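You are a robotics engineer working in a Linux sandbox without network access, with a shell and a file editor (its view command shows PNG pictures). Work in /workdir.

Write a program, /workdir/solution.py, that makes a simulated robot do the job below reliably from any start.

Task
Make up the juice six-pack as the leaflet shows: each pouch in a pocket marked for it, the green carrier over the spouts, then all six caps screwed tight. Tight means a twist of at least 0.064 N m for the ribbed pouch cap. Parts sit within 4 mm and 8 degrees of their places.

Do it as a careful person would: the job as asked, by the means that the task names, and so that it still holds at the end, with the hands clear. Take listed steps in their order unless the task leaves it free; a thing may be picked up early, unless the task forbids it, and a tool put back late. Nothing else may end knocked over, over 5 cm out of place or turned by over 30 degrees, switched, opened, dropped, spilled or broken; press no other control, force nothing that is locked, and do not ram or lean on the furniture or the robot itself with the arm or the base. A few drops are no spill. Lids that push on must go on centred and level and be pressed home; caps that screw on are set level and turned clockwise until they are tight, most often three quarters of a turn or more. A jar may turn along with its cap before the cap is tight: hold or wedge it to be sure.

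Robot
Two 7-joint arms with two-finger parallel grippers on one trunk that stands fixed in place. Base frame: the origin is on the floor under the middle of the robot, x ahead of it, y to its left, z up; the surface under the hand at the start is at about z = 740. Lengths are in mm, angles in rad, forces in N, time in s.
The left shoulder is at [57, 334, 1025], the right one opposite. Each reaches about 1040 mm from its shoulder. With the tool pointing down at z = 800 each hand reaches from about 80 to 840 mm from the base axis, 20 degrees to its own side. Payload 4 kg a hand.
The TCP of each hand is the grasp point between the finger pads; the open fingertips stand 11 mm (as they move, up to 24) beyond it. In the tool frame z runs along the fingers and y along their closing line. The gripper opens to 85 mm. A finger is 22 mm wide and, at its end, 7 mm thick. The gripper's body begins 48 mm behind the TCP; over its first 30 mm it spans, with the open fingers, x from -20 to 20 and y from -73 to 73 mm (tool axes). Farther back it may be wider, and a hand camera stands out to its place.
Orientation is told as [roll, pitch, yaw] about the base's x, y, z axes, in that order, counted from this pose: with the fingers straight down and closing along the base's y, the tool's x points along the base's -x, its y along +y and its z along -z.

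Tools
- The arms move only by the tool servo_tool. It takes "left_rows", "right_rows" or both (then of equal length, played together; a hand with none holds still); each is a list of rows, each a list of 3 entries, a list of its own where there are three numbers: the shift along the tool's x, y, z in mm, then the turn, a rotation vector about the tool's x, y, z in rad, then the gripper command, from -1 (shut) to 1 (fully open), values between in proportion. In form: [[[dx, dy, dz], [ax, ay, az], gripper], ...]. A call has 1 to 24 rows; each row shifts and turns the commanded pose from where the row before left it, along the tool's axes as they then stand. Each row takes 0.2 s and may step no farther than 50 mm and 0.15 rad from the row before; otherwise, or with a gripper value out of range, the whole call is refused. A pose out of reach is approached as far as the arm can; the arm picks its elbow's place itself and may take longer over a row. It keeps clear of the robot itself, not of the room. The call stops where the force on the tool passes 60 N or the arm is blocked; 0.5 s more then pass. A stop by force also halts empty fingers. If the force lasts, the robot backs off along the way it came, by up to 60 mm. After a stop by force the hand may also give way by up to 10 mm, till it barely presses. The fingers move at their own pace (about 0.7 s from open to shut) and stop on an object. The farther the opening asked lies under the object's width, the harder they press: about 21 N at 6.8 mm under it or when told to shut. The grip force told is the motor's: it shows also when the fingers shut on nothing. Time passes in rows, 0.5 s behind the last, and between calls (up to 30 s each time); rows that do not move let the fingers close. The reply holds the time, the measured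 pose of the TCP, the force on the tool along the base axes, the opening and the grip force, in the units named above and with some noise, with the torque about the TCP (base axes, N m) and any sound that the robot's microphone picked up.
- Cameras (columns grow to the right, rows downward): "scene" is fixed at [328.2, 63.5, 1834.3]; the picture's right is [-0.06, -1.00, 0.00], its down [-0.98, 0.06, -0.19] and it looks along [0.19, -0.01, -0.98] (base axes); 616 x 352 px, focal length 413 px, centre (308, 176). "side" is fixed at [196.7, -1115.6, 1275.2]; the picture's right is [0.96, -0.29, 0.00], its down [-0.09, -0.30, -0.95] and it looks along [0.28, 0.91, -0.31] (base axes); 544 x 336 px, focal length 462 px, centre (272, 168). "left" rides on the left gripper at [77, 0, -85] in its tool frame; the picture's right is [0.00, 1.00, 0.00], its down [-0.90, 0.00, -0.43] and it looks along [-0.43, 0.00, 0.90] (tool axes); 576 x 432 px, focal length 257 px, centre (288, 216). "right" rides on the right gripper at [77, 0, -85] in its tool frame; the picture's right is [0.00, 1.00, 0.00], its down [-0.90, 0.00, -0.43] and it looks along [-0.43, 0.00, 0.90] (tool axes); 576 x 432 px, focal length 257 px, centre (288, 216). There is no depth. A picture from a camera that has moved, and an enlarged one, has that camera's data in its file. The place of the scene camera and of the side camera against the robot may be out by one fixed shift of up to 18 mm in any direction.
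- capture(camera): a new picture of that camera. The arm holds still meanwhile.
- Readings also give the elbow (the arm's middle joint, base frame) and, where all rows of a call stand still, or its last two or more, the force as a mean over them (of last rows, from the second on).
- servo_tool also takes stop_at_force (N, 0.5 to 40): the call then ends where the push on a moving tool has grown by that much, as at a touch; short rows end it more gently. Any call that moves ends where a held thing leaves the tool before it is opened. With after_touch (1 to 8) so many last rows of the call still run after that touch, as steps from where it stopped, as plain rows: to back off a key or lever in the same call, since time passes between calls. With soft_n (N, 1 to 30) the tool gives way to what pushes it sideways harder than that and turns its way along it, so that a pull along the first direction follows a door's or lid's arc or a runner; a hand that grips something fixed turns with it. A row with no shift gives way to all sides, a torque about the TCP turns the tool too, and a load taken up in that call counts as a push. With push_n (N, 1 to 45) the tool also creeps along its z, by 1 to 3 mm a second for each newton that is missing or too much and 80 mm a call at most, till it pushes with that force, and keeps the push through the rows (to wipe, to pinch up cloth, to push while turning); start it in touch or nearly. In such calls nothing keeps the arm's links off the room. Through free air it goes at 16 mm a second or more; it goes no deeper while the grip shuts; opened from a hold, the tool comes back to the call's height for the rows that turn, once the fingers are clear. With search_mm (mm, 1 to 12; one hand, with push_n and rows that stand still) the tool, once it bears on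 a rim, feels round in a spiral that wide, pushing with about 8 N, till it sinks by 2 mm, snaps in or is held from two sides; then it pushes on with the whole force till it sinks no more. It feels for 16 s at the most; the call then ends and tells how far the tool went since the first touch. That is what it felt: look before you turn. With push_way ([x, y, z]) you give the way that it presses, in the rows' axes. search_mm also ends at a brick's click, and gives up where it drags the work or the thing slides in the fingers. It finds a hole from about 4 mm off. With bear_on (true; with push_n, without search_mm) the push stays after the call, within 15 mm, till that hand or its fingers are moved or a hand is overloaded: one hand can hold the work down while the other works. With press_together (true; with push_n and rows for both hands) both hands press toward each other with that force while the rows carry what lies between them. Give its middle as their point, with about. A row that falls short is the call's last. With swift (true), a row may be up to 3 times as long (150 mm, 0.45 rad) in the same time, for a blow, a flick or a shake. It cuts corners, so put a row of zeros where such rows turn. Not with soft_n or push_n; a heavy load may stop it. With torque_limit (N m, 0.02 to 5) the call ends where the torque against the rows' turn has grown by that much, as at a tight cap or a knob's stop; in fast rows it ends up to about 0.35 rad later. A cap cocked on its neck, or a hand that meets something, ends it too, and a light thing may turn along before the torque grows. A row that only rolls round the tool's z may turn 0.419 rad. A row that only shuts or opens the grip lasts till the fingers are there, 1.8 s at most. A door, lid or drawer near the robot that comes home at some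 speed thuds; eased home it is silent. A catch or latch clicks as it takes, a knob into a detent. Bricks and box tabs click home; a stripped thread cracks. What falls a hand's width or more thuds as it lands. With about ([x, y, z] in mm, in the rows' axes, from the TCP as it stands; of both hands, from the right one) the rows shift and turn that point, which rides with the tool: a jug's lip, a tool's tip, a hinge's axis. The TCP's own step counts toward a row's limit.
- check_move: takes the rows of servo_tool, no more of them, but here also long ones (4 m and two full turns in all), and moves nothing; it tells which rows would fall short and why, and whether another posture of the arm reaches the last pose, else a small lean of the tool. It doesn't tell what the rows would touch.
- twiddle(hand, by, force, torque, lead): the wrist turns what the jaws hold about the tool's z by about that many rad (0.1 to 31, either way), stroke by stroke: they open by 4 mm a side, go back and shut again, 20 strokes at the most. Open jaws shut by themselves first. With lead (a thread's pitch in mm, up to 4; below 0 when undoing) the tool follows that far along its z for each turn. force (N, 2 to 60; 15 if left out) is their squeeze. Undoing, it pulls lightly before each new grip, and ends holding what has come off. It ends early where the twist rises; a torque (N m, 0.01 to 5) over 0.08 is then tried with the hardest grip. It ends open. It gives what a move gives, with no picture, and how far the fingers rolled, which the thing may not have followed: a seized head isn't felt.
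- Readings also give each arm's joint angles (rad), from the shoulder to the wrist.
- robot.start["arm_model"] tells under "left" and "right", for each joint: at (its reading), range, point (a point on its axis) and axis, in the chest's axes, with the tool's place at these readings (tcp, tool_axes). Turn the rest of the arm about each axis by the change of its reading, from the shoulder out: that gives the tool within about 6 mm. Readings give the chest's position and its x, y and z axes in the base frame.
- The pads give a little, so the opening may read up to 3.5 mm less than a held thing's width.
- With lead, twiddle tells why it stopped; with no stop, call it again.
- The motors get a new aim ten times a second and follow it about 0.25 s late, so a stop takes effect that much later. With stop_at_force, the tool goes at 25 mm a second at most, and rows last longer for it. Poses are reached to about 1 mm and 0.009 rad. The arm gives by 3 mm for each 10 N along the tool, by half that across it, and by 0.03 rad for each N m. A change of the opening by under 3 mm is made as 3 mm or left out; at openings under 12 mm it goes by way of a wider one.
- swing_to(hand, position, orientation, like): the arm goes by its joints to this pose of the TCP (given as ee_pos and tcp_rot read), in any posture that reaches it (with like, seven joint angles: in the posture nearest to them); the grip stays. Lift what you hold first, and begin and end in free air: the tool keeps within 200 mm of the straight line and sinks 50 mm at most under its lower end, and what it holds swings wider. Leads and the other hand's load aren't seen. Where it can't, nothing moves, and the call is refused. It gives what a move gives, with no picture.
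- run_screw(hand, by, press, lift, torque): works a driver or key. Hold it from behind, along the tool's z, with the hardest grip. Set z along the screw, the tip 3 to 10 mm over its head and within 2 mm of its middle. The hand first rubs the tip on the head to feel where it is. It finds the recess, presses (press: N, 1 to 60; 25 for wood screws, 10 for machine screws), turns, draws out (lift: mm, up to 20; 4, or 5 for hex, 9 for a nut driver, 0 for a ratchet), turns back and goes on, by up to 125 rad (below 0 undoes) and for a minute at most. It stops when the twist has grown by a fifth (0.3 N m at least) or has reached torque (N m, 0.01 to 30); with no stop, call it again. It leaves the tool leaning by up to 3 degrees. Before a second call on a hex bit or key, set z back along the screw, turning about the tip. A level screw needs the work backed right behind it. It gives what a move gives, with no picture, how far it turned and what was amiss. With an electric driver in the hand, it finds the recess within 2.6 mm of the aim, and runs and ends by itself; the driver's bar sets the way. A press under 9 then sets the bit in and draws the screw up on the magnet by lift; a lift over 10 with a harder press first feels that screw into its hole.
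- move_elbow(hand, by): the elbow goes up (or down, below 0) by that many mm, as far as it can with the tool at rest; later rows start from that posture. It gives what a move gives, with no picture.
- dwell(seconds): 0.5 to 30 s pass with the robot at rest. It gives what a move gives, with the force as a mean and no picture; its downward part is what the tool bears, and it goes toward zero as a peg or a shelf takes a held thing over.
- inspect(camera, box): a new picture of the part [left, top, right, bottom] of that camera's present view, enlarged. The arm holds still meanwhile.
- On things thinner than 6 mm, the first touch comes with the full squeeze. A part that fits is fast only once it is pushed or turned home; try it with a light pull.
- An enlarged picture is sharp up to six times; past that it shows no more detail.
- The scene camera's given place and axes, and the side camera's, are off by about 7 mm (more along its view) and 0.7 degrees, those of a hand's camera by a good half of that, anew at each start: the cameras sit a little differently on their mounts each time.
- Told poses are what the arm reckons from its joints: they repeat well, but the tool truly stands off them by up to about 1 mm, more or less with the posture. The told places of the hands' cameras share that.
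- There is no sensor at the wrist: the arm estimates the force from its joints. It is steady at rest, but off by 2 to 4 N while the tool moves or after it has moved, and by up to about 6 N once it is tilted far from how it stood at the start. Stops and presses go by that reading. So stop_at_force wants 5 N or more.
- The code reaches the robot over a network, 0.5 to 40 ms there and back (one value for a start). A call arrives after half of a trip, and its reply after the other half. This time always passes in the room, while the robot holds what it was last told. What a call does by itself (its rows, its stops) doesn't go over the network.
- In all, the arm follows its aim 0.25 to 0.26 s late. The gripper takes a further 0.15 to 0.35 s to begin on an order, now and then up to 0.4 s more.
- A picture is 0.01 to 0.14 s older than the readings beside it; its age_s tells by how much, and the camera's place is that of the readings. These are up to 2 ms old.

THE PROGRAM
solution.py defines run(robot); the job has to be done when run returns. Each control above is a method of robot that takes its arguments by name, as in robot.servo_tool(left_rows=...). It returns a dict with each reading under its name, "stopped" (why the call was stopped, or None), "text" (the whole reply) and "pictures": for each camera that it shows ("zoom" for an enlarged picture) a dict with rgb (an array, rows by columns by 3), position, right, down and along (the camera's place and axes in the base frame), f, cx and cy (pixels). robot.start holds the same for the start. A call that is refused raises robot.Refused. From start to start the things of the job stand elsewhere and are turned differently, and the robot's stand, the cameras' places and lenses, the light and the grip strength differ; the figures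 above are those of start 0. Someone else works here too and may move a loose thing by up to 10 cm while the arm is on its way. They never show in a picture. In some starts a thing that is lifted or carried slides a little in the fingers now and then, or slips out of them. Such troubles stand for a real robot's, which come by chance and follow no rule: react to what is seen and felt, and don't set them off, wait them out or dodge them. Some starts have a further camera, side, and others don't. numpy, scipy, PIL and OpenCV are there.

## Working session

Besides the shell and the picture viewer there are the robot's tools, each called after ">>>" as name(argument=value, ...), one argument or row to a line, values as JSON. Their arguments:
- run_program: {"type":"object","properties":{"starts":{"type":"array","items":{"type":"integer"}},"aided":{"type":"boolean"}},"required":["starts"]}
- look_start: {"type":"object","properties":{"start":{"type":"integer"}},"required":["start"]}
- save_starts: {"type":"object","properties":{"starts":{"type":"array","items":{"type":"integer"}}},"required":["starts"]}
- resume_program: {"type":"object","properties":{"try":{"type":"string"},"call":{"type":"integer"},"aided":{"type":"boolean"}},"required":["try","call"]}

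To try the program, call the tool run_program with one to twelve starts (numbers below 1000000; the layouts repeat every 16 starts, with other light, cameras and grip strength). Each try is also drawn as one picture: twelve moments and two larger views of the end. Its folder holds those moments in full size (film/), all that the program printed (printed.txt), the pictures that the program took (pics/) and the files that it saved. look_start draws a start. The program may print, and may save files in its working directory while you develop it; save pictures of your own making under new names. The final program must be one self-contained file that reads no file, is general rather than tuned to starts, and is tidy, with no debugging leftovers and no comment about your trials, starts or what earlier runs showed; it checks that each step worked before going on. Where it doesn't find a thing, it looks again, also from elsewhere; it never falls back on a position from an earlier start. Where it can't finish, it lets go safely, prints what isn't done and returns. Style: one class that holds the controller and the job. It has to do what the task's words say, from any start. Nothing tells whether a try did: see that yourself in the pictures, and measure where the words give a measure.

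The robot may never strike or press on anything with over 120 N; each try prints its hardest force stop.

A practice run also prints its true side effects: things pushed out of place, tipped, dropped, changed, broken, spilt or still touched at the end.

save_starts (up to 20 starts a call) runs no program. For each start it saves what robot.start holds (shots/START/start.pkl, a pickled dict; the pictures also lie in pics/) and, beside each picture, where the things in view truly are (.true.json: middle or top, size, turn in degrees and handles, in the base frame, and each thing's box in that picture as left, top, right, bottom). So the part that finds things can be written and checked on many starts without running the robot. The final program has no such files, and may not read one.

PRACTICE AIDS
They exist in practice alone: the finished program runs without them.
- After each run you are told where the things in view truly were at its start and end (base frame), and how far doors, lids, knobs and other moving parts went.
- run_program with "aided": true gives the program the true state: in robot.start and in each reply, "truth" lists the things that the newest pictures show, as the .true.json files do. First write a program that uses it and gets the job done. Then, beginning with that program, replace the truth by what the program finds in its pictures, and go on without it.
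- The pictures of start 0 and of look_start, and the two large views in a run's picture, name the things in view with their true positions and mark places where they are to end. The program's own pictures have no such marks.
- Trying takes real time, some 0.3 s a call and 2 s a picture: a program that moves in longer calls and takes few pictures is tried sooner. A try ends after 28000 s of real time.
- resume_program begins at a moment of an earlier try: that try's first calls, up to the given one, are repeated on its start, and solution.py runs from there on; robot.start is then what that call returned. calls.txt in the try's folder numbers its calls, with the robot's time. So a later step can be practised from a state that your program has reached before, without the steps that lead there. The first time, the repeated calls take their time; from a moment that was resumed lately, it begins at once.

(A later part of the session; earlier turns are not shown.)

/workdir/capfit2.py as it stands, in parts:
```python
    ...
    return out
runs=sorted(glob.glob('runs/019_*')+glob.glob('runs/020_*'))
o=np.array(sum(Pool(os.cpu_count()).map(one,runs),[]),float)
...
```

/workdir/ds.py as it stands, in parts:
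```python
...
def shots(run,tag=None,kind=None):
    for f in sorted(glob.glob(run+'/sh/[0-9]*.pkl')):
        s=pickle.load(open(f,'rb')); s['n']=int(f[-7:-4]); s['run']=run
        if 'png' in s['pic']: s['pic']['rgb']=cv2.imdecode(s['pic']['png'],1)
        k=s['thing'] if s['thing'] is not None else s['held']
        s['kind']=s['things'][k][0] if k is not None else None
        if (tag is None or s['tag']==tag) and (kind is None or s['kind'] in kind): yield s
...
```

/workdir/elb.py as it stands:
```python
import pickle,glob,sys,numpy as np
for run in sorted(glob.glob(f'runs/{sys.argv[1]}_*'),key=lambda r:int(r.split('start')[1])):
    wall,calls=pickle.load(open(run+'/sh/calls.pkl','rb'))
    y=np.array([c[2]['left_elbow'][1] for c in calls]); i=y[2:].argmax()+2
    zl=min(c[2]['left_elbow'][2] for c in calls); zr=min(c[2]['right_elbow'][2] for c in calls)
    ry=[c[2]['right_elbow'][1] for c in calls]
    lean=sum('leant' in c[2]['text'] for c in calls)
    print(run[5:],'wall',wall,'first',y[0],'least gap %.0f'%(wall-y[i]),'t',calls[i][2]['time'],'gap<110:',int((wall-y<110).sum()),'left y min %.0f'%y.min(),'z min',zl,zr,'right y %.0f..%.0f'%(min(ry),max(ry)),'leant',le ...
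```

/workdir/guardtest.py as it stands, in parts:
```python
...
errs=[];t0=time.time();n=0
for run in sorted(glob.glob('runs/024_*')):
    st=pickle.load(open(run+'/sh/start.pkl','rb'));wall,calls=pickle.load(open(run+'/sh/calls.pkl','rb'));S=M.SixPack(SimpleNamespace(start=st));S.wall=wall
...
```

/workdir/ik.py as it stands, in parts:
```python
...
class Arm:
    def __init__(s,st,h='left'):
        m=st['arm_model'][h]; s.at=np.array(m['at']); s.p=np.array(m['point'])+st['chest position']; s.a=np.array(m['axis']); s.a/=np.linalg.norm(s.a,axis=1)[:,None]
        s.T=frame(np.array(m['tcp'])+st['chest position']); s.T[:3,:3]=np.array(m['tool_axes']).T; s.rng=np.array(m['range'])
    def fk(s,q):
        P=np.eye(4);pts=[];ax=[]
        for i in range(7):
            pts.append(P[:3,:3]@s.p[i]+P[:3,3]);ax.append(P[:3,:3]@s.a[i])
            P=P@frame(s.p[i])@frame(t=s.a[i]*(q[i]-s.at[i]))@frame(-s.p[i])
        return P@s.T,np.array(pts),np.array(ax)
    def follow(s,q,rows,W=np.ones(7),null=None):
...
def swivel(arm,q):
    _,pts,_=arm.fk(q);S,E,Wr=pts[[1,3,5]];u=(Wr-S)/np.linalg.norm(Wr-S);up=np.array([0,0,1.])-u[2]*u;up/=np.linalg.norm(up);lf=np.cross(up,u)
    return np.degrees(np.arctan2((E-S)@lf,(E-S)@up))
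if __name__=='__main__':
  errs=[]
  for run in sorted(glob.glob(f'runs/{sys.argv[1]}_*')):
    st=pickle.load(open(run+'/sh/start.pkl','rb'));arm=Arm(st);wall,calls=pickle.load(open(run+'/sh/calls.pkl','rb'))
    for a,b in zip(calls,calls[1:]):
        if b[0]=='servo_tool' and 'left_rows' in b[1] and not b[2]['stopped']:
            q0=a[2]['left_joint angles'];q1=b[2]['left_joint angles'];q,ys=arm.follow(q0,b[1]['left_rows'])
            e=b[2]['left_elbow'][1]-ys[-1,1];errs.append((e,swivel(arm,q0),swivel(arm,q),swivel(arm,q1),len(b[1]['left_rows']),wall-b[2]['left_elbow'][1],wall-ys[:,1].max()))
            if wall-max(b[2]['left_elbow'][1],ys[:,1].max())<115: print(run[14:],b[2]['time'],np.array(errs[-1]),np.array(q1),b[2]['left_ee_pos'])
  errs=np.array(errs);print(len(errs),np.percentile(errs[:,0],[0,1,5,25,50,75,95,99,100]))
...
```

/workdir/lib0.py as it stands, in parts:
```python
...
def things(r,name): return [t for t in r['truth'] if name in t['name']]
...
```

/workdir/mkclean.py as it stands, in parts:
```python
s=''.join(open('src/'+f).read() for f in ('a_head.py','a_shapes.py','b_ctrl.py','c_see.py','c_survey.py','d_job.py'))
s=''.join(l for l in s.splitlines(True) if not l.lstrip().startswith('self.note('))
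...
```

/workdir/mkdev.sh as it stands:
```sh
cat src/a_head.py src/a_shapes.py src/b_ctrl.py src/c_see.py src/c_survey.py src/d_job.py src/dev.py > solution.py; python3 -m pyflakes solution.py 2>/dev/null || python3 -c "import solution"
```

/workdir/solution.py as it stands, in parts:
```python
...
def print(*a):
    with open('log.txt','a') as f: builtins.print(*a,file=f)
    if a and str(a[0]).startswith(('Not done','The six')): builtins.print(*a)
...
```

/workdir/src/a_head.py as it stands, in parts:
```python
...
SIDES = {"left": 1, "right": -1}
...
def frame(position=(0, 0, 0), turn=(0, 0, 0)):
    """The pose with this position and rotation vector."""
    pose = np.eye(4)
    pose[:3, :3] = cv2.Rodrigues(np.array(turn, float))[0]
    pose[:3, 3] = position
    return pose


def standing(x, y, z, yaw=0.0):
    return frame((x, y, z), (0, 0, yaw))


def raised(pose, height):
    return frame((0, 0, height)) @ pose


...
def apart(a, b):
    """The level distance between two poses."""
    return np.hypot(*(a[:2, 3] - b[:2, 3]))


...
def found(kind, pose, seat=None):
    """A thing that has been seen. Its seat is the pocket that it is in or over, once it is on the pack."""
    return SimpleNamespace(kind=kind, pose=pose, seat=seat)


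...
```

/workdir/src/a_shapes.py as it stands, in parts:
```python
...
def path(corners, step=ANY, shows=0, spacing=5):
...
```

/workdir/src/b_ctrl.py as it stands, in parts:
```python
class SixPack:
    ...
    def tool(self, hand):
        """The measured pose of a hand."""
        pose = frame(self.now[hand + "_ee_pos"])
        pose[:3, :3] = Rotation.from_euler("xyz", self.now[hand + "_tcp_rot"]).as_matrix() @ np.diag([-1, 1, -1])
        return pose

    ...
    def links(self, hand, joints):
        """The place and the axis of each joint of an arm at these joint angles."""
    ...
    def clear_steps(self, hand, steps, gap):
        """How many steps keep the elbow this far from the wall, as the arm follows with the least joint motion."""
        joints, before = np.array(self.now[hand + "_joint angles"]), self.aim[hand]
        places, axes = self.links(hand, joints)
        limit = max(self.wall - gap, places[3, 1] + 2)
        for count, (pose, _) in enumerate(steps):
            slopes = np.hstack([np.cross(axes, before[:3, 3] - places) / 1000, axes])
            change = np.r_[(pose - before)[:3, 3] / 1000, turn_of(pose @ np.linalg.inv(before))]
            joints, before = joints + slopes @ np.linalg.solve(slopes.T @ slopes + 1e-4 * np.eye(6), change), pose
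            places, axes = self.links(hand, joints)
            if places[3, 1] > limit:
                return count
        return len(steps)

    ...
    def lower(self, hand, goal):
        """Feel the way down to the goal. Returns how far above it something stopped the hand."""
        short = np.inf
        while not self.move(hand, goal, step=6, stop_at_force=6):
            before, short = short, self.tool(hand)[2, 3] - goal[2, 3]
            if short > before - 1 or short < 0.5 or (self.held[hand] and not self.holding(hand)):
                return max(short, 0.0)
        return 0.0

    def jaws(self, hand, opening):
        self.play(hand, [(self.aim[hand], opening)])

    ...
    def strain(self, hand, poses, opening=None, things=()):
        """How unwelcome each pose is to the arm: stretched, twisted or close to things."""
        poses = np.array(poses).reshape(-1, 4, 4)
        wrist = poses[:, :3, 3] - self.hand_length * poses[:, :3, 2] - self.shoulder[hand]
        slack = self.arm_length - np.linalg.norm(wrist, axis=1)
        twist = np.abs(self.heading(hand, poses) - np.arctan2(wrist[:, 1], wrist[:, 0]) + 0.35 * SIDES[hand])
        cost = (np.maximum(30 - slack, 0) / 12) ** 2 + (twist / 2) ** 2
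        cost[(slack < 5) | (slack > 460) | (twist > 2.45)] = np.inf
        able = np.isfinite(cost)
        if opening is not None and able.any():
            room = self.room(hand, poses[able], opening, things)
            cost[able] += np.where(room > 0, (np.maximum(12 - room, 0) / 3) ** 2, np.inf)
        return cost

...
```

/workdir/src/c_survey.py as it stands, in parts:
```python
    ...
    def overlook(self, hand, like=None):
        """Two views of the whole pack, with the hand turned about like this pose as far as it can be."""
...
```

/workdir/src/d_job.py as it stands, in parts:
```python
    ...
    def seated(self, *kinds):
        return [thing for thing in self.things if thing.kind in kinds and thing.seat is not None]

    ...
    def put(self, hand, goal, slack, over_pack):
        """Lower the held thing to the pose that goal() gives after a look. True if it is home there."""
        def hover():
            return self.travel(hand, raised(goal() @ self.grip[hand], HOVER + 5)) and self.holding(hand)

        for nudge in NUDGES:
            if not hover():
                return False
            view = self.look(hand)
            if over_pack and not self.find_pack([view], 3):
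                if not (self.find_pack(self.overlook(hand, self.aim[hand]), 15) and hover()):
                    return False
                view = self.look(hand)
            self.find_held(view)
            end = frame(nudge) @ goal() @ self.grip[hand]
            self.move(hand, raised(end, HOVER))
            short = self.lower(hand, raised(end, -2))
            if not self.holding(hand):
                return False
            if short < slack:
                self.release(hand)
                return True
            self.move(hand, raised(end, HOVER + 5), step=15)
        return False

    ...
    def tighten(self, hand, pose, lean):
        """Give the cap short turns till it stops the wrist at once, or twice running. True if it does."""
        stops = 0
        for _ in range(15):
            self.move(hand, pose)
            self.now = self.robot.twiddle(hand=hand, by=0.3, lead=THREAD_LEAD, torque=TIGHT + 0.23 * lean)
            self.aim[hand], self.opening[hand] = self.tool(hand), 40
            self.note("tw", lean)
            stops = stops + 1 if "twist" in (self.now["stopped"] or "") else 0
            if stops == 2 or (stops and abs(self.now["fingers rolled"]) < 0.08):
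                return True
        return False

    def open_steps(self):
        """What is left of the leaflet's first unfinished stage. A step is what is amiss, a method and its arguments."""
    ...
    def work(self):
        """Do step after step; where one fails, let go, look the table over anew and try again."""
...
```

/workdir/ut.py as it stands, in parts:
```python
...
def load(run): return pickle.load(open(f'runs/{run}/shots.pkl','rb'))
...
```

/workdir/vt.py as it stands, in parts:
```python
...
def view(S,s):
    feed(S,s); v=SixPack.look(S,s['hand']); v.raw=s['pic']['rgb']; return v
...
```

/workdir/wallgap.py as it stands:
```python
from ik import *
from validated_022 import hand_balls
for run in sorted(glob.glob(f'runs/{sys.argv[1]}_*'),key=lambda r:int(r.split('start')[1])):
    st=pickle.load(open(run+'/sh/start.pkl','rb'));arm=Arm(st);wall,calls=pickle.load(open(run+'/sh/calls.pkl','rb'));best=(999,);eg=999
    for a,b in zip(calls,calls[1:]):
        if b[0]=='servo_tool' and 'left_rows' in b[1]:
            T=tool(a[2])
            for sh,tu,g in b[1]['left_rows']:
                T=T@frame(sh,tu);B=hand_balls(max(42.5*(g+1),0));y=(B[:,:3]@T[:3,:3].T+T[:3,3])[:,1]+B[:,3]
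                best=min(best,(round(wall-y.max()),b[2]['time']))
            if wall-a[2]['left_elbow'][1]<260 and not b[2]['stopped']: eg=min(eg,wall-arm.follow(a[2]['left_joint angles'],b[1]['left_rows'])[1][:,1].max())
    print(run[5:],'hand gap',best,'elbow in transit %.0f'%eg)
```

>>> run_program(
  starts=[49,45,22],
)

```text
start 49: the program ran to its end; ended at 977 s after 491 calls; force stops 0; side effects: none; picture: runs/025_start49/film.png
truly, at the start (base frame, mm): pouch jig middle [705.0, 91.0, 762.0], turned -88.0 degrees; uncapped kale pouch middle [580.0, -258.0, 806.0], turned -86.0 degrees; uncapped kale pouch middle [650.0, -258.0, 806.0], turned -91.0 degrees; uncapped kale pouch middle [720.0, -257.0, 806.0], turned -88.0 degrees; uncapped carrot pouch middle [579.0, -138.0, 806.0], turned -92.0 degrees; uncapped carrot pouch middle [649.0, -138.0, 806.0], turned -87.0 degrees; uncapped carrot pouch middle [719.0, -137.0, 806.0], turned -89.0 degrees; pouch carrier middle [718.0, 343.0, 761.0], turned -68.0 degrees; ribbed pouch cap middle [519.0, 48.0, 749.0], turned -34.0 degrees; ribbed pouch cap middle [528.0, 269.0, 749.0], turned 160.0 degrees; ribbed pouch cap middle [455.0, 304.0, 749.0], turned -175.0 degrees; ribbed pouch cap middle [601.0, 480.0, 749.0], turned 129.0 degrees; ribbed pouch cap middle [539.0, 117.0, 749.0], turned 147.0 degrees; ribbed pouch cap middle [880.0, 14.0, 749.0], turned -174.0 degrees; pouch tray middle [649.0, -198.0, 748.0], turned -89.0 degrees; cheese potato middle [623.0, -426.0, 764.0], turned 1.0 degrees
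truly, at the end (base frame, mm): pouch jig middle [705.0, 91.0, 762.0], turned -88.0 degrees; uncapped kale pouch middle [656.0, 143.0, 816.0], turned -91.0 degrees; uncapped kale pouch middle [714.0, 144.0, 816.0], turned -92.0 degrees; uncapped kale pouch middle [772.0, 146.0, 816.0], turned -92.0 degrees; uncapped carrot pouch middle [659.0, 38.0, 816.0], turned -92.0 degrees; uncapped carrot pouch middle [716.0, 40.0, 816.0], turned -91.0 degrees; uncapped carrot pouch middle [775.0, 40.0, 816.0], turned -92.0 degrees; pouch carrier middle [716.0, 91.0, 881.0], turned -88.0 degrees; ribbed pouch cap middle [716.0, 40.0, 873.0], turned 153.0 degrees; ribbed pouch cap middle [714.0, 144.0, 873.0], turned -34.0 degrees; ribbed pouch cap middle [772.0, 146.0, 873.0], turned -10.0 degrees; ribbed pouch cap middle [656.0, 143.0, 873.0], turned -84.0 degrees; ribbed pouch cap middle [775.0, 40.0, 873.0], turned -38.0 degrees; ribbed pouch cap middle [659.0, 38.0, 873.0], turned 43.0 degrees; cheese potato middle [625.0, -594.0, 764.0], turned -177.0 degrees; cheese potato middle [625.0, -508.0, 764.0], turned 176.0 degrees
The six-pack is made up.

start 45: the program ran to its end; ended at 808 s after 384 calls; force stops 0; side effects: none; picture: runs/025_start45/film.png
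truly, at the start (base frame, mm): pouch jig middle [678.0, -14.0, 762.0], turned -23.0 degrees; uncapped kale pouch middle [625.0, -379.0, 806.0], turned -80.0 degrees; uncapped kale pouch middle [694.0, -370.0, 806.0], turned -85.0 degrees; uncapped kale pouch middle [764.0, -361.0, 806.0], turned -82.0 degrees; uncapped carrot pouch middle [609.0, -260.0, 806.0], turned -86.0 degrees; uncapped carrot pouch middle [679.0, -251.0, 806.0], turned -81.0 degrees; uncapped carrot pouch middle [748.0, -242.0, 806.0], turned -83.0 degrees; pouch carrier middle [737.0, 215.0, 761.0], turned -90.0 degrees; ribbed pouch cap middle [579.0, 352.0, 749.0], turned -127.0 degrees; ribbed pouch cap middle [428.0, 274.0, 749.0], turned 0.0 degrees; ribbed pouch cap middle [494.0, 50.0, 749.0], turned 19.0 degrees; ribbed pouch cap middle [461.0, 209.0, 749.0], turned -3.0 degrees; ribbed pouch cap middle [445.0, 348.0, 749.0], turned -14.0 degrees; ribbed pouch cap middle [470.0, 117.0, 749.0], turned 34.0 degrees; pouch tray middle [687.0, -310.0, 748.0], turned -83.0 degrees; cheese potato middle [573.0, -525.0, 764.0], turned 1.0 degrees
truly, at the end (base frame, mm): pouch jig middle [678.0, -14.0, 762.0], turned -23.0 degrees; uncapped kale pouch middle [611.0, -37.0, 816.0], turned -27.0 degrees; uncapped kale pouch middle [633.0, 17.0, 816.0], turned -27.0 degrees; uncapped kale pouch middle [656.0, 70.0, 816.0], turned -26.0 degrees; uncapped carrot pouch middle [707.0, -79.0, 816.0], turned -26.0 degrees; uncapped carrot pouch middle [730.0, -25.0, 816.0], turned -27.0 degrees; uncapped carrot pouch middle [753.0, 28.0, 816.0], turned -27.0 degrees; pouch carrier middle [681.0, -5.0, 881.0], turned 158.0 degrees; ribbed pouch cap middle [611.0, -37.0, 873.0], turned 18.0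 degrees; ribbed pouch cap middle [656.0, 70.0, 873.0], turned 171.0 degrees; ribbed pouch cap middle [753.0, 28.0, 873.0], turned -143.0 degrees; ribbed pouch cap middle [730.0, -25.0, 873.0], turned 173.0 degrees; ribbed pouch cap middle [633.0, 17.0, 873.0], turned 133.0 degrees; ribbed pouch cap middle [707.0, -79.0, 873.0], turned 170.0 degrees; cheese potato middle [573.0, -525.0, 764.0], turned 1.0 degrees; cheese potato middle [575.0, -608.0, 764.0], turned 176.0 degrees
The six-pack is made up.

start 22: the program ran to its end; ended at 802 s after 384 calls; force stops 0; side effects: none; picture: runs/025_start22/film.png
truly, at the start (base frame, mm): pouch jig middle [651.0, -8.0, 762.0], turned -92.0 degrees; uncapped kale pouch middle [464.0, -354.0, 806.0], turned -83.0 degrees; uncapped kale pouch middle [534.0, -349.0, 806.0], turned -88.0 degrees; uncapped kale pouch middle [604.0, -344.0, 806.0], turned -85.0 degrees; uncapped carrot pouch middle [456.0, -234.0, 806.0], turned -89.0 degrees; uncapped carrot pouch middle [526.0, -229.0, 806.0], turned -84.0 degrees; uncapped carrot pouch middle [596.0, -224.0, 806.0], turned -86.0 degrees; pouch carrier middle [599.0, 253.0, 761.0], turned -85.0 degrees; ribbed pouch cap middle [407.0, -66.0, 749.0], turned -159.0 degrees; ribbed pouch cap middle [478.0, -49.0, 749.0], turned 4.0 degrees; ribbed pouch cap middle [432.0, 375.0, 749.0], turned -39.0 degrees; ribbed pouch cap middle [512.0, 117.0, 749.0], turned -13.0 degrees; ribbed pouch cap middle [463.0, 112.0, 749.0], turned 163.0 degrees; ribbed pouch cap middle [350.0, 99.0, 749.0], turned -2.0 degrees; pouch tray middle [530.0, -289.0, 748.0], turned -86.0 degrees; cheese potato middle [523.0, -526.0, 764.0], turned 1.0 degrees
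truly, at the end (base frame, mm): pouch jig middle [651.0, -8.0, 762.0], turned -92.0 degrees; uncapped kale pouch middle [605.0, 46.0, 816.0], turned -95.0 degrees; uncapped kale pouch middle [663.0, 45.0, 816.0], turned -95.0 degrees; uncapped kale pouch middle [721.0, 42.0, 816.0], turned -95.0 degrees; uncapped carrot pouch middle [602.0, -59.0, 816.0], turned -96.0 degrees; uncapped carrot pouch middle [659.0, -60.0, 816.0], turned -95.0 degrees; uncapped carrot pouch middle [718.0, -63.0, 816.0], turned -95.0 degrees; pouch carrier middle [662.0, -9.0, 881.0], turned -92.0 degrees; ribbed pouch cap middle [718.0, -63.0, 873.0], turned 39.0 degrees; ribbed pouch cap middle [721.0, 42.0, 873.0], turned -157.0 degrees; ribbed pouch cap middle [659.0, -60.0, 873.0], turned 94.0 degrees; ribbed pouch cap middle [602.0, -59.0, 873.0], turned 174.0 degrees; ribbed pouch cap middle [605.0, 46.0, 873.0], turned -38.0 degrees; ribbed pouch cap middle [663.0, 45.0, 873.0], turned -174.0 degrees; cheese potato middle [523.0, -526.0, 764.0], turned 1.0 degrees; cheese potato middle [525.0, -608.0, 764.0], turned 176.0 degrees
The six-pack is made up.
```

```bash
cd /workdir && grep -H -E "LEANT|!|elbow|SOUND|Trace" runs/025*/log.txt | cut -c1-190; python3 elb.py 025; python3 wallgap.py 025
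```

```text
runs/025_start49/log.txt:  elbow 602 [251.0, 393.8, 1394.0] 4 8
runs/025_start49/log.txt:  elbow 602 [253.7, 440.1, 1381.0] 2 2
runs/025_start49/log.txt:  elbow 602 [321.1, 407.9, 1345.9] 4 7
runs/025_start49/log.txt:  !LEANT servo_tool 77.5 the left upper arm leant on something, up to 22 N [312.0, 541.1, 1288.0]
runs/025_start49/log.txt:  !LEANT servo_tool 77.5 stopped in row 4 (left hand): the arm was blocked (upper arm on something outside); the commanded pose is now the measured one [312.0, 541.1
runs/025_start49/log.txt:  elbow 602 [313.0, 534.9, 1291.0] 0 3
runs/025_start49/log.txt:  elbow 602 [294.9, 438.2, 1356.8] 1 1
runs/025_start49/log.txt:  !LEANT servo_tool 87.7 the left upper arm leant on something, up to 65 N [311.1, 543.8, 1285.9]
runs/025_start49/log.txt:  !LEANT servo_tool 87.7 stopped in row 9 (left hand): the arm was blocked (upper arm on something outside); the commanded pose is now the measured one [311.1, 543.8
runs/025_start49/log.txt:  !LEANT move_elbow 88.5 the left upper arm leant on something, up to 38 N [311.1, 543.8, 1285.9]
runs/025_start49/log.txt:  elbow 602 [311.1, 543.8, 1285.9] 0 5
runs/025_start49/log.txt:  !LEANT servo_tool 89.8 the left upper arm leant on something, up to 15 N [283.1, 505.0, 1336.1]
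runs/025_start49/log.txt:  elbow 602 [303.0, 394.9, 1361.8] 1 1
runs/025_start49/log.txt:  !LEANT servo_tool 97.8 the left upper arm leant on something, up to 25 N [312.9, 543.1, 1285.1]
runs/025_start49/log.txt:  !LEANT servo_tool 97.8 stopped in row 9 (left hand): the arm was blocked (upper arm on something outside); the commanded pose is now the measured one [312.9, 543.1
runs/025_start49/log.txt:  elbow 602 [312.9, 542.1, 1286.1] 0 3
runs/025_start49/log.txt:  elbow 602 [292.9, 450.0, 1354.0] 1 1
runs/025_start49/log.txt:  !LEANT servo_tool 107.2 the left upper arm leant on something, up to 23 N [311.2, 540.9, 1288.9]
runs/025_start49/log.txt:  !LEANT servo_tool 107.2 stopped in row 9 (left hand): the arm was blocked (upper arm on something outside); the commanded pose is now the measured one [311.2, 540.
runs/025_start49/log.txt:  elbow 602 [310.9, 540.3, 1288.8] 0 4
runs/025_start49/log.txt:  elbow 602 [306.0, 382.1, 1361.9] 1 1
runs/025_start49/log.txt:  !LEANT servo_tool 117.5 the left upper arm leant on something, up to 23 N [310.9, 543.0, 1286.9]
runs/025_start49/log.txt:  !LEANT servo_tool 117.5 stopped in row 9 (left hand): the arm was blocked (upper arm on something outside); the commanded pose is now the measured one [310.9, 543.
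runs/025_start49/log.txt:  !LEANT move_elbow 118.3 the left upper arm leant on something, up to 10 N [310.9, 543.0, 1286.9]
runs/025_start49/log.txt:  elbow 602 [310.9, 543.0, 1286.9] 0 3
runs/025_start49/log.txt:  !LEANT servo_tool 119.6 the left upper arm leant on something, up to 7 N [283.9, 496.0, 1340.1]
runs/025_start49/log.txt:  elbow 602 [293.9, 437.0, 1358.2] 1 1
runs/025_start49/log.txt:  !LEANT servo_tool 127.1 the left upper arm leant on something, up to 27 N [312.1, 543.9, 1285.0]
runs/025_start49/log.txt:  !LEANT servo_tool 127.1 stopped in row 9 (left hand): the arm was blocked (upper arm on something outside); the commanded pose is now the measured one [312.1, 543.
runs/025_start49/log.txt:  !LEANT move_elbow 127.9 the left upper arm leant on something, up to 17 N [312.1, 543.9, 1285.0]
runs/025_start49/log.txt:  elbow 602 [312.1, 543.9, 1285.0] 0 3
runs/025_start49/log.txt:  !LEANT servo_tool 128.9 the left upper arm leant on something, up to 58 N [308.0, 543.0, 1289.2]
runs/025_start49/log.txt:  !LEANT servo_tool 128.9 stopped in row 3 (left hand): the arm was blocked (upper arm on something outside); the commanded pose is now the measured one [308.0, 543.
runs/025_start49/log.txt:  !play left 128.9 stopped in row 3 (left hand): the arm was blocked (upper arm on something outside); the commanded pose is now the measured one [376.5, 184.6, 784.
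runs/025_start49/log.txt:  !PUT 128.9 27.5 [376.5, 184.6, 784.6]
runs/025_start49/log.txt:  !LEANT servo_tool 130.8 the left upper arm leant on something, up to 5 N [146.0, 390.2, 1431.8]
runs/025_start49/log.txt:  !play left 143.8 None [871.8, 22.5, 798.6] [873.6, 22.2, 808.5] [1.0, 0.7, -1.3] 46.0
runs/025_start49/log.txt:  !play right 164.2 None [600.3, -14.3, 1074.8] [597.7, -18.7, 1074.5] [-1.7, 0.1, 0.8] 85.1
025_start22 wall 502 first 343.8 least gap 107 t 521.9 gap<110: 5 left y min 107 z min 1216.9 1277.0 right y -437..-182 leant 0 elbow moves 0
025_start45 wall 498 first 345.1 least gap 129 t 721.5 gap<110: 0 left y min 117 z min 1222.0 1217.0 right y -414..-137 leant 0 elbow moves 0
025_start49 wall 602 first 343.0 least gap 58 t 127.1 gap<110: 23 left y min 139 z min 1136.0 1140.1 right y -496..-114 leant 13 elbow moves 14
025_start22 hand gap (57, 515.7) elbow in transit 107
025_start45 hand gap (59, 203.5) elbow in transit 129
025_start49 hand gap (55, 884.4) elbow in transit 67
```

```bash
cd /workdir && cp validated_022.py solution.py && python3 - <<'EOF'
from ik import *
run='runs/025_start49'
st=pickle.load(open(run+'/sh/start.pkl','rb'));arm=Arm(st);wall,calls=pickle.load(open(run+'/sh/calls.pkl','rb'))
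for a,b in zip(calls,calls[1:]):
    r=b[2]
    if 58<r['time']<90:
        q=np.array(r['left_joint angles']);pts=arm.fk(q)[1];pred=''
        if b[0]=='servo_tool':
            qq,ys=arm.follow(a[2]['left_joint angles'],b[1]['left_rows']);pred=f"rows {len(ys)} pred y {ys[-1,1]:.0f} q4 {qq[3]:.2f}"
        print(r['time'],b[0][:5],np.round(r['left_ee_pos']),q,'W',pts[5].round(),'|SW| %.0f'%np.linalg.norm(pts[5]-pts[1]),'sw %.0f'%swivel(arm,q),'Ey',r['left_elbow'][1],pred)
print('distribution of shoulder-wrist distance and q4, other runs')
for run in sorted(glob.glob('runs/024_*')):
    st=pickle.load(open(run+'/sh/start.pkl','rb'));wall,calls=pickle.load(open(run+'/sh/calls.pkl','rb'));o=[]
    for h in('left','right'):
        arm=Arm(st,h);Q=np.array([c[2][h+'_joint angles'] for c in calls]);d=[np.linalg.norm(np.subtract(*arm.fk(q)[1][[1,5]])) for q in Q]
        o.append(f"{h} minSW {min(d):.0f} q4max {Q[:,3].max():.2f} |q6|max {abs(Q[:,5]).max():.2f} |q5|max {abs(Q[:,4]).max():.2f} |q7|max {abs(Q[:,6]).max():.2f}")
    print(run[14:],' | '.join(o))
p=np.array(st['arm_model']['left']['point']);print(np.linalg.norm(p[3]-p[1]),np.linalg.norm(p[5]-p[3]))
EOF
```

```text
60.5 servo [872.  22. 948.] [ 0.19  1.1  -0.31  0.59 -0.01  0.82  0.46] W [ 719.  149. 1186.] |SW| 703 sw 18 Ey 266.2 rows 6 pred y 265 q4 0.59
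63.4 servo [552. 132. 948.] [-0.59  0.67 -0.96  1.86 -0.11  0.45  1.11] W [ 472.  315. 1185.] |SW| 445 sw 33 Ey 480.0 rows 12 pred y 476 q4 1.86
65.5 move_ [552. 132. 948.] [-0.29  0.51 -0.46  1.87 -0.75  0.58  1.66] W [ 472.  314. 1185.] |SW| 444 sw 14 Ey 393.8 
66.9 servo [430. 173. 947.] [-0.59  0.36 -0.59  2.15 -0.81  0.7   2.  ] W [ 379.  366. 1184.] |SW| 361 sw 13 Ey 415.0 rows 4 pred y 414 q4 2.14
68.9 servo [378. 190. 947.] [-0.7   0.29 -0.6   2.24 -0.8   0.79  2.12] W [ 343.  386. 1184.] |SW| 332 sw 11 Ey 411.0 rows 4 pred y 411 q4 2.24
70.2 servo [378. 189. 847.] [-0.68  0.64 -0.66  2.35 -0.98  0.39  2.47] W [ 343.  385. 1084.] |SW| 297 sw 23 Ey 491.2 rows 4 pred y 493 q4 2.35
71.5 move_ [378. 190. 847.] [-0.49  0.56 -0.39  2.36 -1.16  0.55  2.64] W [ 343.  386. 1085.] |SW| 296 sw 13 Ey 440.1 
72.5 servo [378. 190. 812.] [-0.52  0.7  -0.44  2.37 -1.31  0.44  2.86] W [ 343.  385. 1050.] |SW| 291 sw 17 Ey 469.0 rows 2 pred y 469 q4 2.37
73.2 servo [378. 190. 808.] [-0.53  0.72 -0.44  2.37 -1.33  0.42  2.89] W [ 343.  386. 1045.] |SW| 291 sw 17 Ey 473.0 rows 1 pred y 473 q4 2.37
74.5 servo [379. 191. 795.] [-0.54  0.77 -0.46  2.37 -1.41  0.39  2.98] W [ 344.  386. 1033.] |SW| 291 sw 19 Ey 484.0 rows 4 pred y 484 q4 2.37
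76.0 move_ [379. 190. 795.] [-0.27  0.7  -0.09  2.38 -1.48  0.64  3.05] W [ 343.  386. 1033.] |SW| 290 sw 5 Ey 407.9 
77.5 servo [379. 191. 778.] [-0.68  0.9  -0.67  2.36 -1.41  0.18  3.02] W [ 346.  384. 1017.] |SW| 294 sw 31 Ey 541.1 rows 4 pred y 414 q4 2.38
78.4 move_ [379. 191. 778.] [-0.66  0.9  -0.65  2.36 -1.42  0.2   3.04] W [ 346.  385. 1017.] |SW| 294 sw 29 Ey 534.9 
79.8 servo [378. 190. 813.] [-0.61  0.73 -0.56  2.37 -1.23  0.35  2.77] W [ 343.  385. 1051.] |SW| 292 sw 22 Ey 494.2 rows 4 pred y 495 q4 2.36
82.9 servo [378. 191. 813.] [-0.63  0.74 -0.58  2.37 -1.24  0.34  2.79] W [ 342.  387. 1050.] |SW| 291 sw 23 Ey 501.1 rows 13 pred y 491 q4 2.37
84.3 move_ [378. 190. 814.] [-0.41  0.67 -0.28  2.38 -1.37  0.55  2.92] W [ 342.  387. 1050.] |SW| 290 sw 11 Ey 438.2 
85.0 servo [378. 190. 809.] [-0.41  0.68 -0.28  2.38 -1.39  0.54  2.95] W [ 342.  387. 1046.] |SW| 290 sw 11 Ey 440.1 rows 1 pred y 440 q4 2.38
87.7 servo [379. 183. 782.] [-0.68  0.91 -0.73  2.37 -1.44  0.13  3.07] W [ 346.  376. 1023.] |SW| 292 sw 33 Ey 543.8 rows 11 pred y 459 q4 2.38
88.5 move_ [380. 183. 783.] [-0.68  0.91 -0.74  2.37 -1.45  0.12  3.07] W [ 346.  375. 1024.] |SW| 292 sw 33 Ey 543.8 
89.8 servo [378. 191. 814.] [-0.64  0.75 -0.6   2.37 -1.19  0.33  2.75] W [ 343.  388. 1050.] |SW| 293 sw 24 Ey 505.0 rows 4 pred y 498 q4 2.36
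distribution of shoulder-wrist distance and q4, other runs
21 left minSW 391 q4max 2.05 |q6|max 1.57 |q5|max 0.44 |q7|max 0.72 | right minSW 450 q4max 1.85 |q6|max 1.58 |q5|max 0.20 |q7|max 2.27
22 left minSW 325 q4max 2.27 |q6|max 1.57 |q5|max 0.36 |q7|max 0.87 | right minSW 398 q4max 2.03 |q6|max 1.54 |q5|max 0.38 |q7|max 2.62
41 left minSW 335 q4max 2.24 |q6|max 1.50 |q5|max 0.22 |q7|max 0.73 | right minSW 364 q4max 2.14 |q6|max 1.68 |q5|max 0.48 |q7|max 2.68
42 left minSW 319 q4max 2.29 |q6|max 1.61 |q5|max 0.31 |q7|max 0.80 | right minSW 451 q4max 1.84 |q6|max 1.52 |q5|max 0.48 |q7|max 2.47
43 left minSW 329 q4max 2.25 |q6|max 1.59 |q5|max 0.33 |q7|max 1.38 | right minSW 449 q4max 1.85 |q6|max 1.61 |q5|max 0.51 |q7|max 2.45
45 left minSW 280 q4max 2.41 |q6|max 1.55 |q5|max 0.39 |q7|max 1.46 | right minSW 449 q4max 1.85 |q6|max 1.61 |q5|max 0.50 |q7|max 2.43
49 left minSW 319 q4max 2.29 |q6|max 1.59 |q5|max 0.53 |q7|max 1.76 | right minSW 399 q4max 2.02 |q6|max 1.47 |q5|max 0.69 |q7|max 2.49
50 left minSW 307 q4max 2.33 |q6|max 1.60 |q5|max 0.44 |q7|max 0.71 | right minSW 445 q4max 1.87 |q6|max 1.56 |q5|max 0.48 |q7|max 2.50
420.8378666422498 314.4206577182867
```

```bash
cd /workdir && python3 - <<'EOF'
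def sub(f,a,b,n=1):
    s=open('src/'+f).read(); assert s.count(a)==n,(f,a,s.count(a)); open('src/'+f,'w').write(s.replace(a,b))
sub('b_ctrl.py','''        """How many steps keep the elbow this far from the wall, as the arm follows with the least joint motion."""
        joints, before = np.array(self.now[hand + "_joint angles"]), self.aim[hand]
        places, axes = self.links(hand, joints)
        limit = max(self.wall - gap, places[3, 1] + 2)
''','''        """How many of these steps keep the elbow this far from the wall, which is on the left.

        The arm follows with the least motion of its joints until one is at its end; then its elbow swings out.
        """
        if hand == "right":
            return len(steps)
        joints, before = np.array(self.now[hand + "_joint angles"]), self.aim[hand]
        places, axes = self.links(hand, joints)
        limit = max(self.wall - gap, places[3, 1] + 2)
        ends = np.maximum(np.array(self.robot.start["arm_model"][hand]["range"])[:, 1] - 0.08, np.abs(joints) + 0.02)
''')
sub('b_ctrl.py','''            if places[3, 1] > limit:
''','''            if places[3, 1] > limit or (np.abs(joints) > ends).any():
''')
sub('b_ctrl.py','''            if short > before - 1 or short < 0.5 or (self.held[hand] and not self.holding(hand)):
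''','''            if short > before - 1 or short < 0.5 or self.blocked() or (self.held[hand] and not self.holding(hand)):
''')
sub('b_ctrl.py','''    def jaws(self, hand, opening):
''','''    def blocked(self):
        """Whether the last move ended because an arm's link met something."""
        return "blocked" in (self.now["stopped"] or "")

    def jaws(self, hand, opening):
''')
sub('d_job.py','''            short = self.lower(hand, raised(end, -2))
''','''            short = self.lower(hand, raised(end, -2))
''')
import re
s=open('src/d_job.py').read()
i=s.index('short = self.lower(hand, raised(end, -2))'); j=s.index('if not self.holding(hand):',i)
open('src/d_job.py','w').write(s[:j]+s[j:].replace('if not self.holding(hand):','if self.blocked() or not self.holding(hand):',1))
sub('b_ctrl.py','''stretched, twisted or close to things.''','''stretched, folded, twisted or close to things.''')
sub('b_ctrl.py','''        cost = (np.maximum(30 - slack, 0) / 12) ** 2 + (twist / 2) ** 2
''','''        cost = (np.maximum(30 - slack, 0) / 12) ** 2 + (np.maximum(slack - 360, 0) / 30) ** 2 + (twist / 2) ** 2
''')
EOF
cat > kin.py <<'EOF'
"""Kinematic dry run of the whole job: no contact, no pictures."""
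import sys,os,glob,pickle,numpy as np,cv2
from multiprocessing import Pool
from ik import Arm,swivel,R
cv2.setNumThreads(1)
src=''.join(open('src/'+f).read() for f in ('a_head.py','a_shapes.py','b_ctrl.py','c_see.py','c_survey.py','d_job.py'))
if len(sys.argv)>2: src=src.replace(*sys.argv[2:4])
exec(src)
KINDS={'pouch jig':'jig','pouch carrier':'carrier','ribbed pouch cap':'cap','uncapped kale pouch':'kale','uncapped carrot pouch':'carrot'}
class Fake:
    class Refused(Exception): pass
    def __init__(s,st):
        s.start=st;s.arm={h:Arm(st,h) for h in SIDES};s.q={h:np.array(st[h+'_joint angles']) for h in SIDES};s.rec=[];s.raises=0
    def reply(s,**k):
        r={'stopped':None,**k}
        for h in SIDES:
            T,p,_=s.arm[h].fk(s.q[h]);r[h+'_ee_pos']=T[:3,3];r[h+'_tcp_rot']=R.from_matrix(T[:3,:3]@np.diag([-1,1,-1])).as_euler('xyz');r[h+'_joint angles']=s.q[h];r[h+'_elbow']=p[3]
        return r
    def to(s,h,q,T,n=2):
        for _ in range(n):
            P,p,ax=s.arm[h].fk(q);J=np.vstack([np.cross(ax,P[:3,3]-p).T/1000,ax.T]);e=np.r_[(T-P)[:3,3]/1000,cv2.Rodrigues(T[:3,:3]@P[:3,:3].T)[0].ravel()]
            d=J.T@np.linalg.solve(J@J.T+1e-5*np.eye(6),e);q=q+d*min(1,0.4/(abs(d).max()+1e-9))
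        return q,p,J
    def servo_tool(s,**k):
        h='left' if 'left_rows' in k else 'right';T=s.arm[h].fk(s.q[h])[0]
        for sh,tu,_ in k[h+'_rows']:
            T=T@frame(sh,tu);s.q[h],p,_=s.to(h,s.q[h],T);s.rec.append((h=='left',p[3,1],np.linalg.norm(p[5]-p[1]),*s.q[h]))
        return s.reply()
    def move_elbow(s,hand,by):
        s.raises+=1;T,p0,_=s.arm[hand].fk(s.q[hand]);z=p0[3,2]
        for _ in range(40):
            n=np.linalg.svd(s.to(hand,s.q[hand],T,1)[2])[2][-1];c=[s.to(hand,s.q[hand]+t*n,T,3) for t in(0.08,-0.08)];q,p,_=max(c,key=lambda c:c[1][3,2])
            if p[3,2]<z+1 or abs(q).max()>3.05: break
            s.q[hand],z=q,p[3,2]
        return s.reply()
    def swing_to(s,hand,position,orientation,like):
        T=frame(position);T[:3,:3]=R.from_euler('xyz',orientation).as_matrix()@np.diag([-1,1,-1]);s.q[hand]=s.to(hand,np.array(like),T,30)[0];return s.reply()
    def twiddle(s,**k): return s.reply(**{'stopped':'twist','fingers rolled':0})
class Dry(SixPack):
    def note(s,*a): pass
    def look(s,h): return None
    def interpret(s,v):
        s.wall=s.W
        if s.jig is None: s.things,s.back,s.columns=s.T,s.B,s.C;s.jig=s.T[0];s.carrier=s.T[1]
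    def colours(s,v,p): return np.ones((5,3))
    def holding(s,h,kind=None): return s.opening[h]==0
    def locate(s,*a,**k): return True
    def find_held(s,v): pass
    def find_pack(s,*a): return True
    def inspect(s,hand,like=None):
        s.overlook(hand,like);s.carrier_home=bool(s.seated('carrier'));return True
def base():
    if os.path.exists('/tmp/base.pkl'): return pickle.load(open('/tmp/base.pkl','rb'))
    import vt;out={}
    for run in sorted(glob.glob('runs/019_*')+glob.glob('runs/020_*')):
        L=int(run.split('start')[1])%16
        if L in out: continue
        it=vt.shots(run,'survey');vs=[next(it) for _ in range(6)];S=vt.mk(run);S.interpret([vt.view(S,v) for v in vs])
        out[L]=(S.robot.start,S.wall,[(t.kind,t.pose) for t in S.things],S.back,S.columns)
    pickle.dump(out,open('/tmp/base.pkl','wb'));return out
def job(a):
    L,seed=a;st,W,T,B,C=BASE[L];F=Fake(st);S=Dry(F);S.now=F.reply();S.aim={h:S.tool(h) for h in SIDES}
    S.W,S.B,S.C,S.T=W,B,C,[found(k,p.copy()) for k,p in T];rng=np.random.default_rng(seed*16+L)
    for t in S.T if seed else []:
        for _ in range(30 if t.kind=='cap' else 0):
            d=100*np.sqrt(rng.random())*np.exp(6.283j*rng.random());p=standing(d.real,d.imag,0)@t.pose
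            if 340<p[0,3]<np.interp(p[1,3],*B)-50 and p[1,3]<W-70 and all(apart(p,o.pose)>{'jig':150,'carrier':125,'cap':55}.get(o.kind,90) for o in S.T if o is not t): t.pose=p;break
    S.work();r=np.array(F.rec);l,rr=r[r[:,0]==1],r[r[:,0]==0];f=lambda r:f"SW {r[:,2].min():.0f} q4 {r[:,6].max():.2f} q5 {abs(r[:,7]).max():.2f} q7 {abs(r[:,9]).max():.2f}"
    bad=S.surveys>1 or bool(S.open_steps())
    return (W-l[:,1].max(),F.raises,bad,abs(l[:,9]).max(),abs(rr[:,9]).max(),l[:,2].min()),f"{L:2d}/{seed} gap {W-l[:,1].max():.0f} raises {F.raises} surveys {S.surveys} left {f(l)} | right {f(rr)} {[x[0] for x in S.open_steps()] or ''}"
if __name__=='__main__':
    BASE=base();res=Pool(os.cpu_count()).map(job,[(L,s) for s in eval(sys.argv[1]) for L in sorted(BASE)],1)
    for v,t in res:
        if v[1] or v[2] or v[3]>2.6 or v[4]>2.95: print(t)
    v=np.array([r[0] for r in res]);print(len(v),'jobs; least gap %.0f, with raises %d, retries %d, left q7 max %.2f, right q7 max %.2f, left SW min %.0f'%(v[:,0].min(),(v[:,1]>0).sum(),v[:,2].sum(),v[:,3].max(),v[:,4].max(),v[:,5].min()))
EOF
nproc; export OMP_NUM_THREADS=1 OPENBLAS_NUM_THREADS=1; echo "without the fold cost"; time python3 kin.py "[0]" "slack - 360" "slack - 960"; echo "with it"; python3 kin.py "[0]"
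```

```text
2
without the fold cost
 1/0 gap 119 raises 14 surveys 1 left SW 289 q4 2.38 q5 1.60 q7 3.21 | right SW 445 q4 1.86 q5 0.47 q7 2.48 
 6/0 gap 103 raises 1 surveys 1 left SW 324 q4 2.27 q5 0.55 q7 0.92 | right SW 396 q4 2.03 q5 0.38 q7 1.13 
 8/0 gap 137 raises 0 surveys 1 left SW 317 q4 2.29 q5 0.66 q7 2.66 | right SW 450 q4 1.85 q5 0.19 q7 0.75 
13/0 gap 81 raises 10 surveys 2 left SW 283 q4 2.40 q5 0.33 q7 1.48 | right SW 446 q4 1.86 q5 0.24 q7 0.82 
16 jobs; least gap 81, with raises 3, retries 1, left q7 max 3.21, right q7 max 2.66, left SW min 277
with it
 6/0 gap 103 raises 1 surveys 1 left SW 375 q4 2.10 q5 0.55 q7 0.92 | right SW 396 q4 2.03 q5 0.38 q7 1.13 
 7/0 gap 99 raises 3 surveys 1 left SW 363 q4 2.14 q5 0.46 q7 2.53 | right SW 451 q4 1.85 q5 0.27 q7 0.67 
 8/0 gap 137 raises 0 surveys 1 left SW 360 q4 2.15 q5 0.66 q7 2.66 | right SW 450 q4 1.85 q5 0.19 q7 0.75 
10/0 gap 96 raises 2 surveys 1 left SW 366 q4 2.13 q5 0.46 q7 2.29 | right SW 450 q4 1.85 q5 0.19 q7 0.78 
11/0 gap 103 raises 2 surveys 1 left SW 369 q4 2.12 q5 0.38 q7 2.22 | right SW 451 q4 1.85 q5 0.19 q7 0.91 
15/0 gap 110 raises 2 surveys 1 left SW 344 q4 2.20 q5 0.51 q7 2.50 | right SW 451 q4 1.85 q5 0.27 q7 1.03 
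16 jobs; least gap 96, with raises 5, retries 0, left q7 max 2.66, right q7 max 2.66, left SW min 333
real	4m43.550s
user	6m45.889s
sys	0m2.670s
```

```bash
cd /workdir && export OMP_NUM_THREADS=1 OPENBLAS_NUM_THREADS=1; F='(np.maximum(slack - 360, 0) / 30) ** 2'; P='(np.maximum(wrist[:, 1] + self.shoulder[hand][1] - self.wall + 200, 0) / 50) ** 2'; 
( echo "A 360/30+wall"; python3 kin.py "[0,1,2]" "$F" "$F + $P"; echo "B 390/20"; python3 kin.py "[0,1,2]" "$F" "(np.maximum(slack - 390, 0) / 20) ** 2"; echo "C 390/20+wall"; python3 kin.py "[0,1,2]" "$F" "(np.maximum(slack - 390, 0) / 20) ** 2 + $P" ) > /tmp/kin_out.txt 2>&1; cut -c1-150 /tmp/kin_out.txt
```

```text
Still running in the background as job /tmp/bash_jobs.1000/66b5efa5a666 (pid 6963).
```

```bash
cd /workdir && cut -c1-150 /tmp/kin_out.txt
```

```text
A 360/30+wall
 7/0 gap 121 raises 2 surveys 1 left SW 366 q4 2.13 q5 0.48 q7 2.52 | right SW 451 q4 1.85 q5 0.27 q7 0.67 
 8/0 gap 137 raises 0 surveys 1 left SW 360 q4 2.15 q5 0.66 q7 2.66 | right SW 450 q4 1.85 q5 0.19 q7 0.75 
10/0 gap 123 raises 1 surveys 1 left SW 366 q4 2.13 q5 0.46 q7 2.60 | right SW 450 q4 1.85 q5 0.19 q7 0.78 
15/0 gap 130 raises 1 surveys 1 left SW 344 q4 2.20 q5 0.51 q7 2.40 | right SW 451 q4 1.85 q5 0.27 q7 1.03 
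 1/1 gap 210 raises 0 surveys 11 left SW 356 q4 2.17 q5 0.46 q7 0.93 | right SW 435 q4 1.90 q5 0.47 q7 2.48 ['the pouch in pocket 1 has no cap']
 2/1 gap 119 raises 1 surveys 1 left SW 390 q4 2.05 q5 0.51 q7 0.93 | right SW 445 q4 1.87 q5 0.26 q7 0.93 
 8/1 gap 137 raises 0 surveys 1 left SW 361 q4 2.15 q5 0.66 q7 2.66 | right SW 450 q4 1.85 q5 0.19 q7 0.75 
 0/2 gap 116 raises 1 surveys 1 left SW 343 q4 2.21 q5 0.60 q7 2.15 | right SW 450 q4 1.85 q5 0.25 q7 0.77 
 1/2 gap 117 raises 1 surveys 1 left SW 353 q4 2.18 q5 0.55 q7 2.35 | right SW 445 q4 1.86 q5 0.47 q7 2.48 
 2/2 gap 119 raises 1 surveys 1 left SW 359 q4 2.16 q5 0.55 q7 1.98 | right SW 445 q4 1.87 q5 0.26 q7 0.93 
 3/2 gap 122 raises 1 surveys 1 left SW 357 q4 2.16 q5 0.52 q7 2.10 | right SW 450 q4 1.85 q5 0.20 q7 0.90 
 7/2 gap 117 raises 1 surveys 1 left SW 358 q4 2.16 q5 0.50 q7 2.66 | right SW 451 q4 1.85 q5 0.27 q7 0.67 
 8/2 gap 137 raises 0 surveys 1 left SW 359 q4 2.15 q5 0.66 q7 2.66 | right SW 450 q4 1.85 q5 0.19 q7 0.75 
48 jobs; least gap 116, with raises 9, retries 1, left q7 max 2.66, right q7 max 2.66, left SW min 302
B 390/20
 6/0 gap 103 raises 1 surveys 1 left SW 375 q4 2.10 q5 0.55 q7 0.92 | right SW 396 q4 2.03 q5 0.38 q7 1.13 
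 7/0 gap 107 raises 2 surveys 1 left SW 335 q4 2.23 q5 0.46 q7 2.14 | right SW 451 q4 1.85 q5 0.27 q7 0.67 
 8/0 gap 137 raises 0 surveys 1 left SW 318 q4 2.29 q5 0.66 q7 2.66 | right SW 450 q4 1.85 q5 0.19 q7 0.75 
15/0 gap 124 raises 1 surveys 1 left SW 337 q4 2.23 q5 0.52 q7 2.09 | right SW 451 q4 1.85 q5 0.27 q7 1.03 
 1/1 gap 152 raises 0 surveys 11 left SW 356 q4 2.16 q5 0.50 q7 0.95 | right SW 435 q4 1.90 q5 0.47 q7 2.48 ['the pouch in pocket 1 has no cap']
 2/1 gap 119 raises 1 surveys 1 left SW 368 q4 2.13 q5 0.49 q7 0.93 | right SW 445 q4 1.87 q5 0.26 q7 0.93 
 5/1 gap 118 raises 1 surveys 1 left SW 379 q4 2.10 q5 0.56 q7 0.93 | right SW 451 q4 1.85 q5 0.19 q7 0.76 
 7/1 gap 90 raises 2 surveys 1 left SW 359 q4 2.16 q5 0.49 q7 0.88 | right SW 451 q4 1.85 q5 0.27 q7 0.67 
 8/1 gap 137 raises 0 surveys 1 left SW 335 q4 2.23 q5 0.66 q7 2.66 | right SW 450 q4 1.85 q5 0.19 q7 0.75 
13/1 gap 82 raises 2 surveys 1 left SW 349 q4 2.19 q5 0.31 q7 1.48 | right SW 451 q4 1.85 q5 0.39 q7 0.79 
 1/2 gap 118 raises 1 surveys 1 left SW 347 q4 2.20 q5 0.53 q7 2.26 | right SW 445 q4 1.86 q5 0.47 q7 2.48 
 2/2 gap 116 raises 1 surveys 1 left SW 345 q4 2.20 q5 0.55 q7 1.57 | right SW 445 q4 1.87 q5 0.26 q7 0.93 
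 3/2 gap 117 raises 1 surveys 1 left SW 327 q4 2.26 q5 0.46 q7 0.95 | right SW 450 q4 1.85 q5 0.20 q7 0.90 
 7/2 gap 103 raises 2 surveys 1 left SW 334 q4 2.24 q5 0.45 q7 2.12 | right SW 451 q4 1.85 q5 0.27 q7 0.67 
 8/2 gap 137 raises 0 surveys 1 left SW 317 q4 2.30 q5 0.66 q7 2.66 | right SW 450 q4 1.85 q5 0.19 q7 0.75 
13/2 gap 98 raises 1 surveys 1 left SW 318 q4 2.29 q5 0.35 q7 1.48 | right SW 451 q4 1.85 q5 0.26 q7 0.83 
48 jobs; least gap 82, with raises 12, retries 1, left q7 max 2.66, right q7 max 2.66, left SW min 316
C 390/20+wall
 7/0 gap 122 raises 1 surveys 1 left SW 339 q4 2.22 q5 0.48 q7 2.28 | right SW 451 q4 1.85 q5 0.27 q7 0.67 
 8/0 gap 137 raises 0 surveys 1 left SW 318 q4 2.29 q5 0.66 q7 2.66 | right SW 450 q4 1.85 q5 0.19 q7 0.75 
13/0 gap 95 raises 1 surveys 1 left SW 346 q4 2.21 q5 0.26 q7 1.48 | right SW 451 q4 1.85 q5 0.20 q7 0.83 
15/0 gap 124 raises 1 surveys 1 left SW 337 q4 2.23 q5 0.52 q7 2.09 | right SW 451 q4 1.85 q5 0.27 q7 1.03 
 1/1 gap 210 raises 0 surveys 11 left SW 356 q4 2.17 q5 0.46 q7 0.93 | right SW 435 q4 1.90 q5 0.47 q7 2.48 ['the pouch in pocket 1 has no cap']
 2/1 gap 119 raises 1 surveys 1 left SW 368 q4 2.13 q5 0.49 q7 0.93 | right SW 445 q4 1.87 q5 0.26 q7 0.93 
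 8/1 gap 137 raises 0 surveys 1 left SW 313 q4 2.31 q5 0.66 q7 2.66 | right SW 450 q4 1.85 q5 0.19 q7 0.75 
 1/2 gap 118 raises 1 surveys 1 left SW 339 q4 2.22 q5 0.55 q7 2.26 | right SW 445 q4 1.86 q5 0.47 q7 2.48 
 2/2 gap 116 raises 1 surveys 1 left SW 345 q4 2.20 q5 0.55 q7 1.57 | right SW 445 q4 1.87 q5 0.26 q7 0.93 
 7/2 gap 115 raises 1 surveys 1 left SW 331 q4 2.25 q5 0.45 q7 2.47 | right SW 451 q4 1.85 q5 0.27 q7 0.67 
 8/2 gap 137 raises 0 surveys 1 left SW 317 q4 2.29 q5 0.66 q7 2.66 | right SW 450 q4 1.85 q5 0.19 q7 0.75 
48 jobs; least gap 95, with raises 7, retries 1, left q7 max 2.66, right q7 max 2.66, left SW min 313
```

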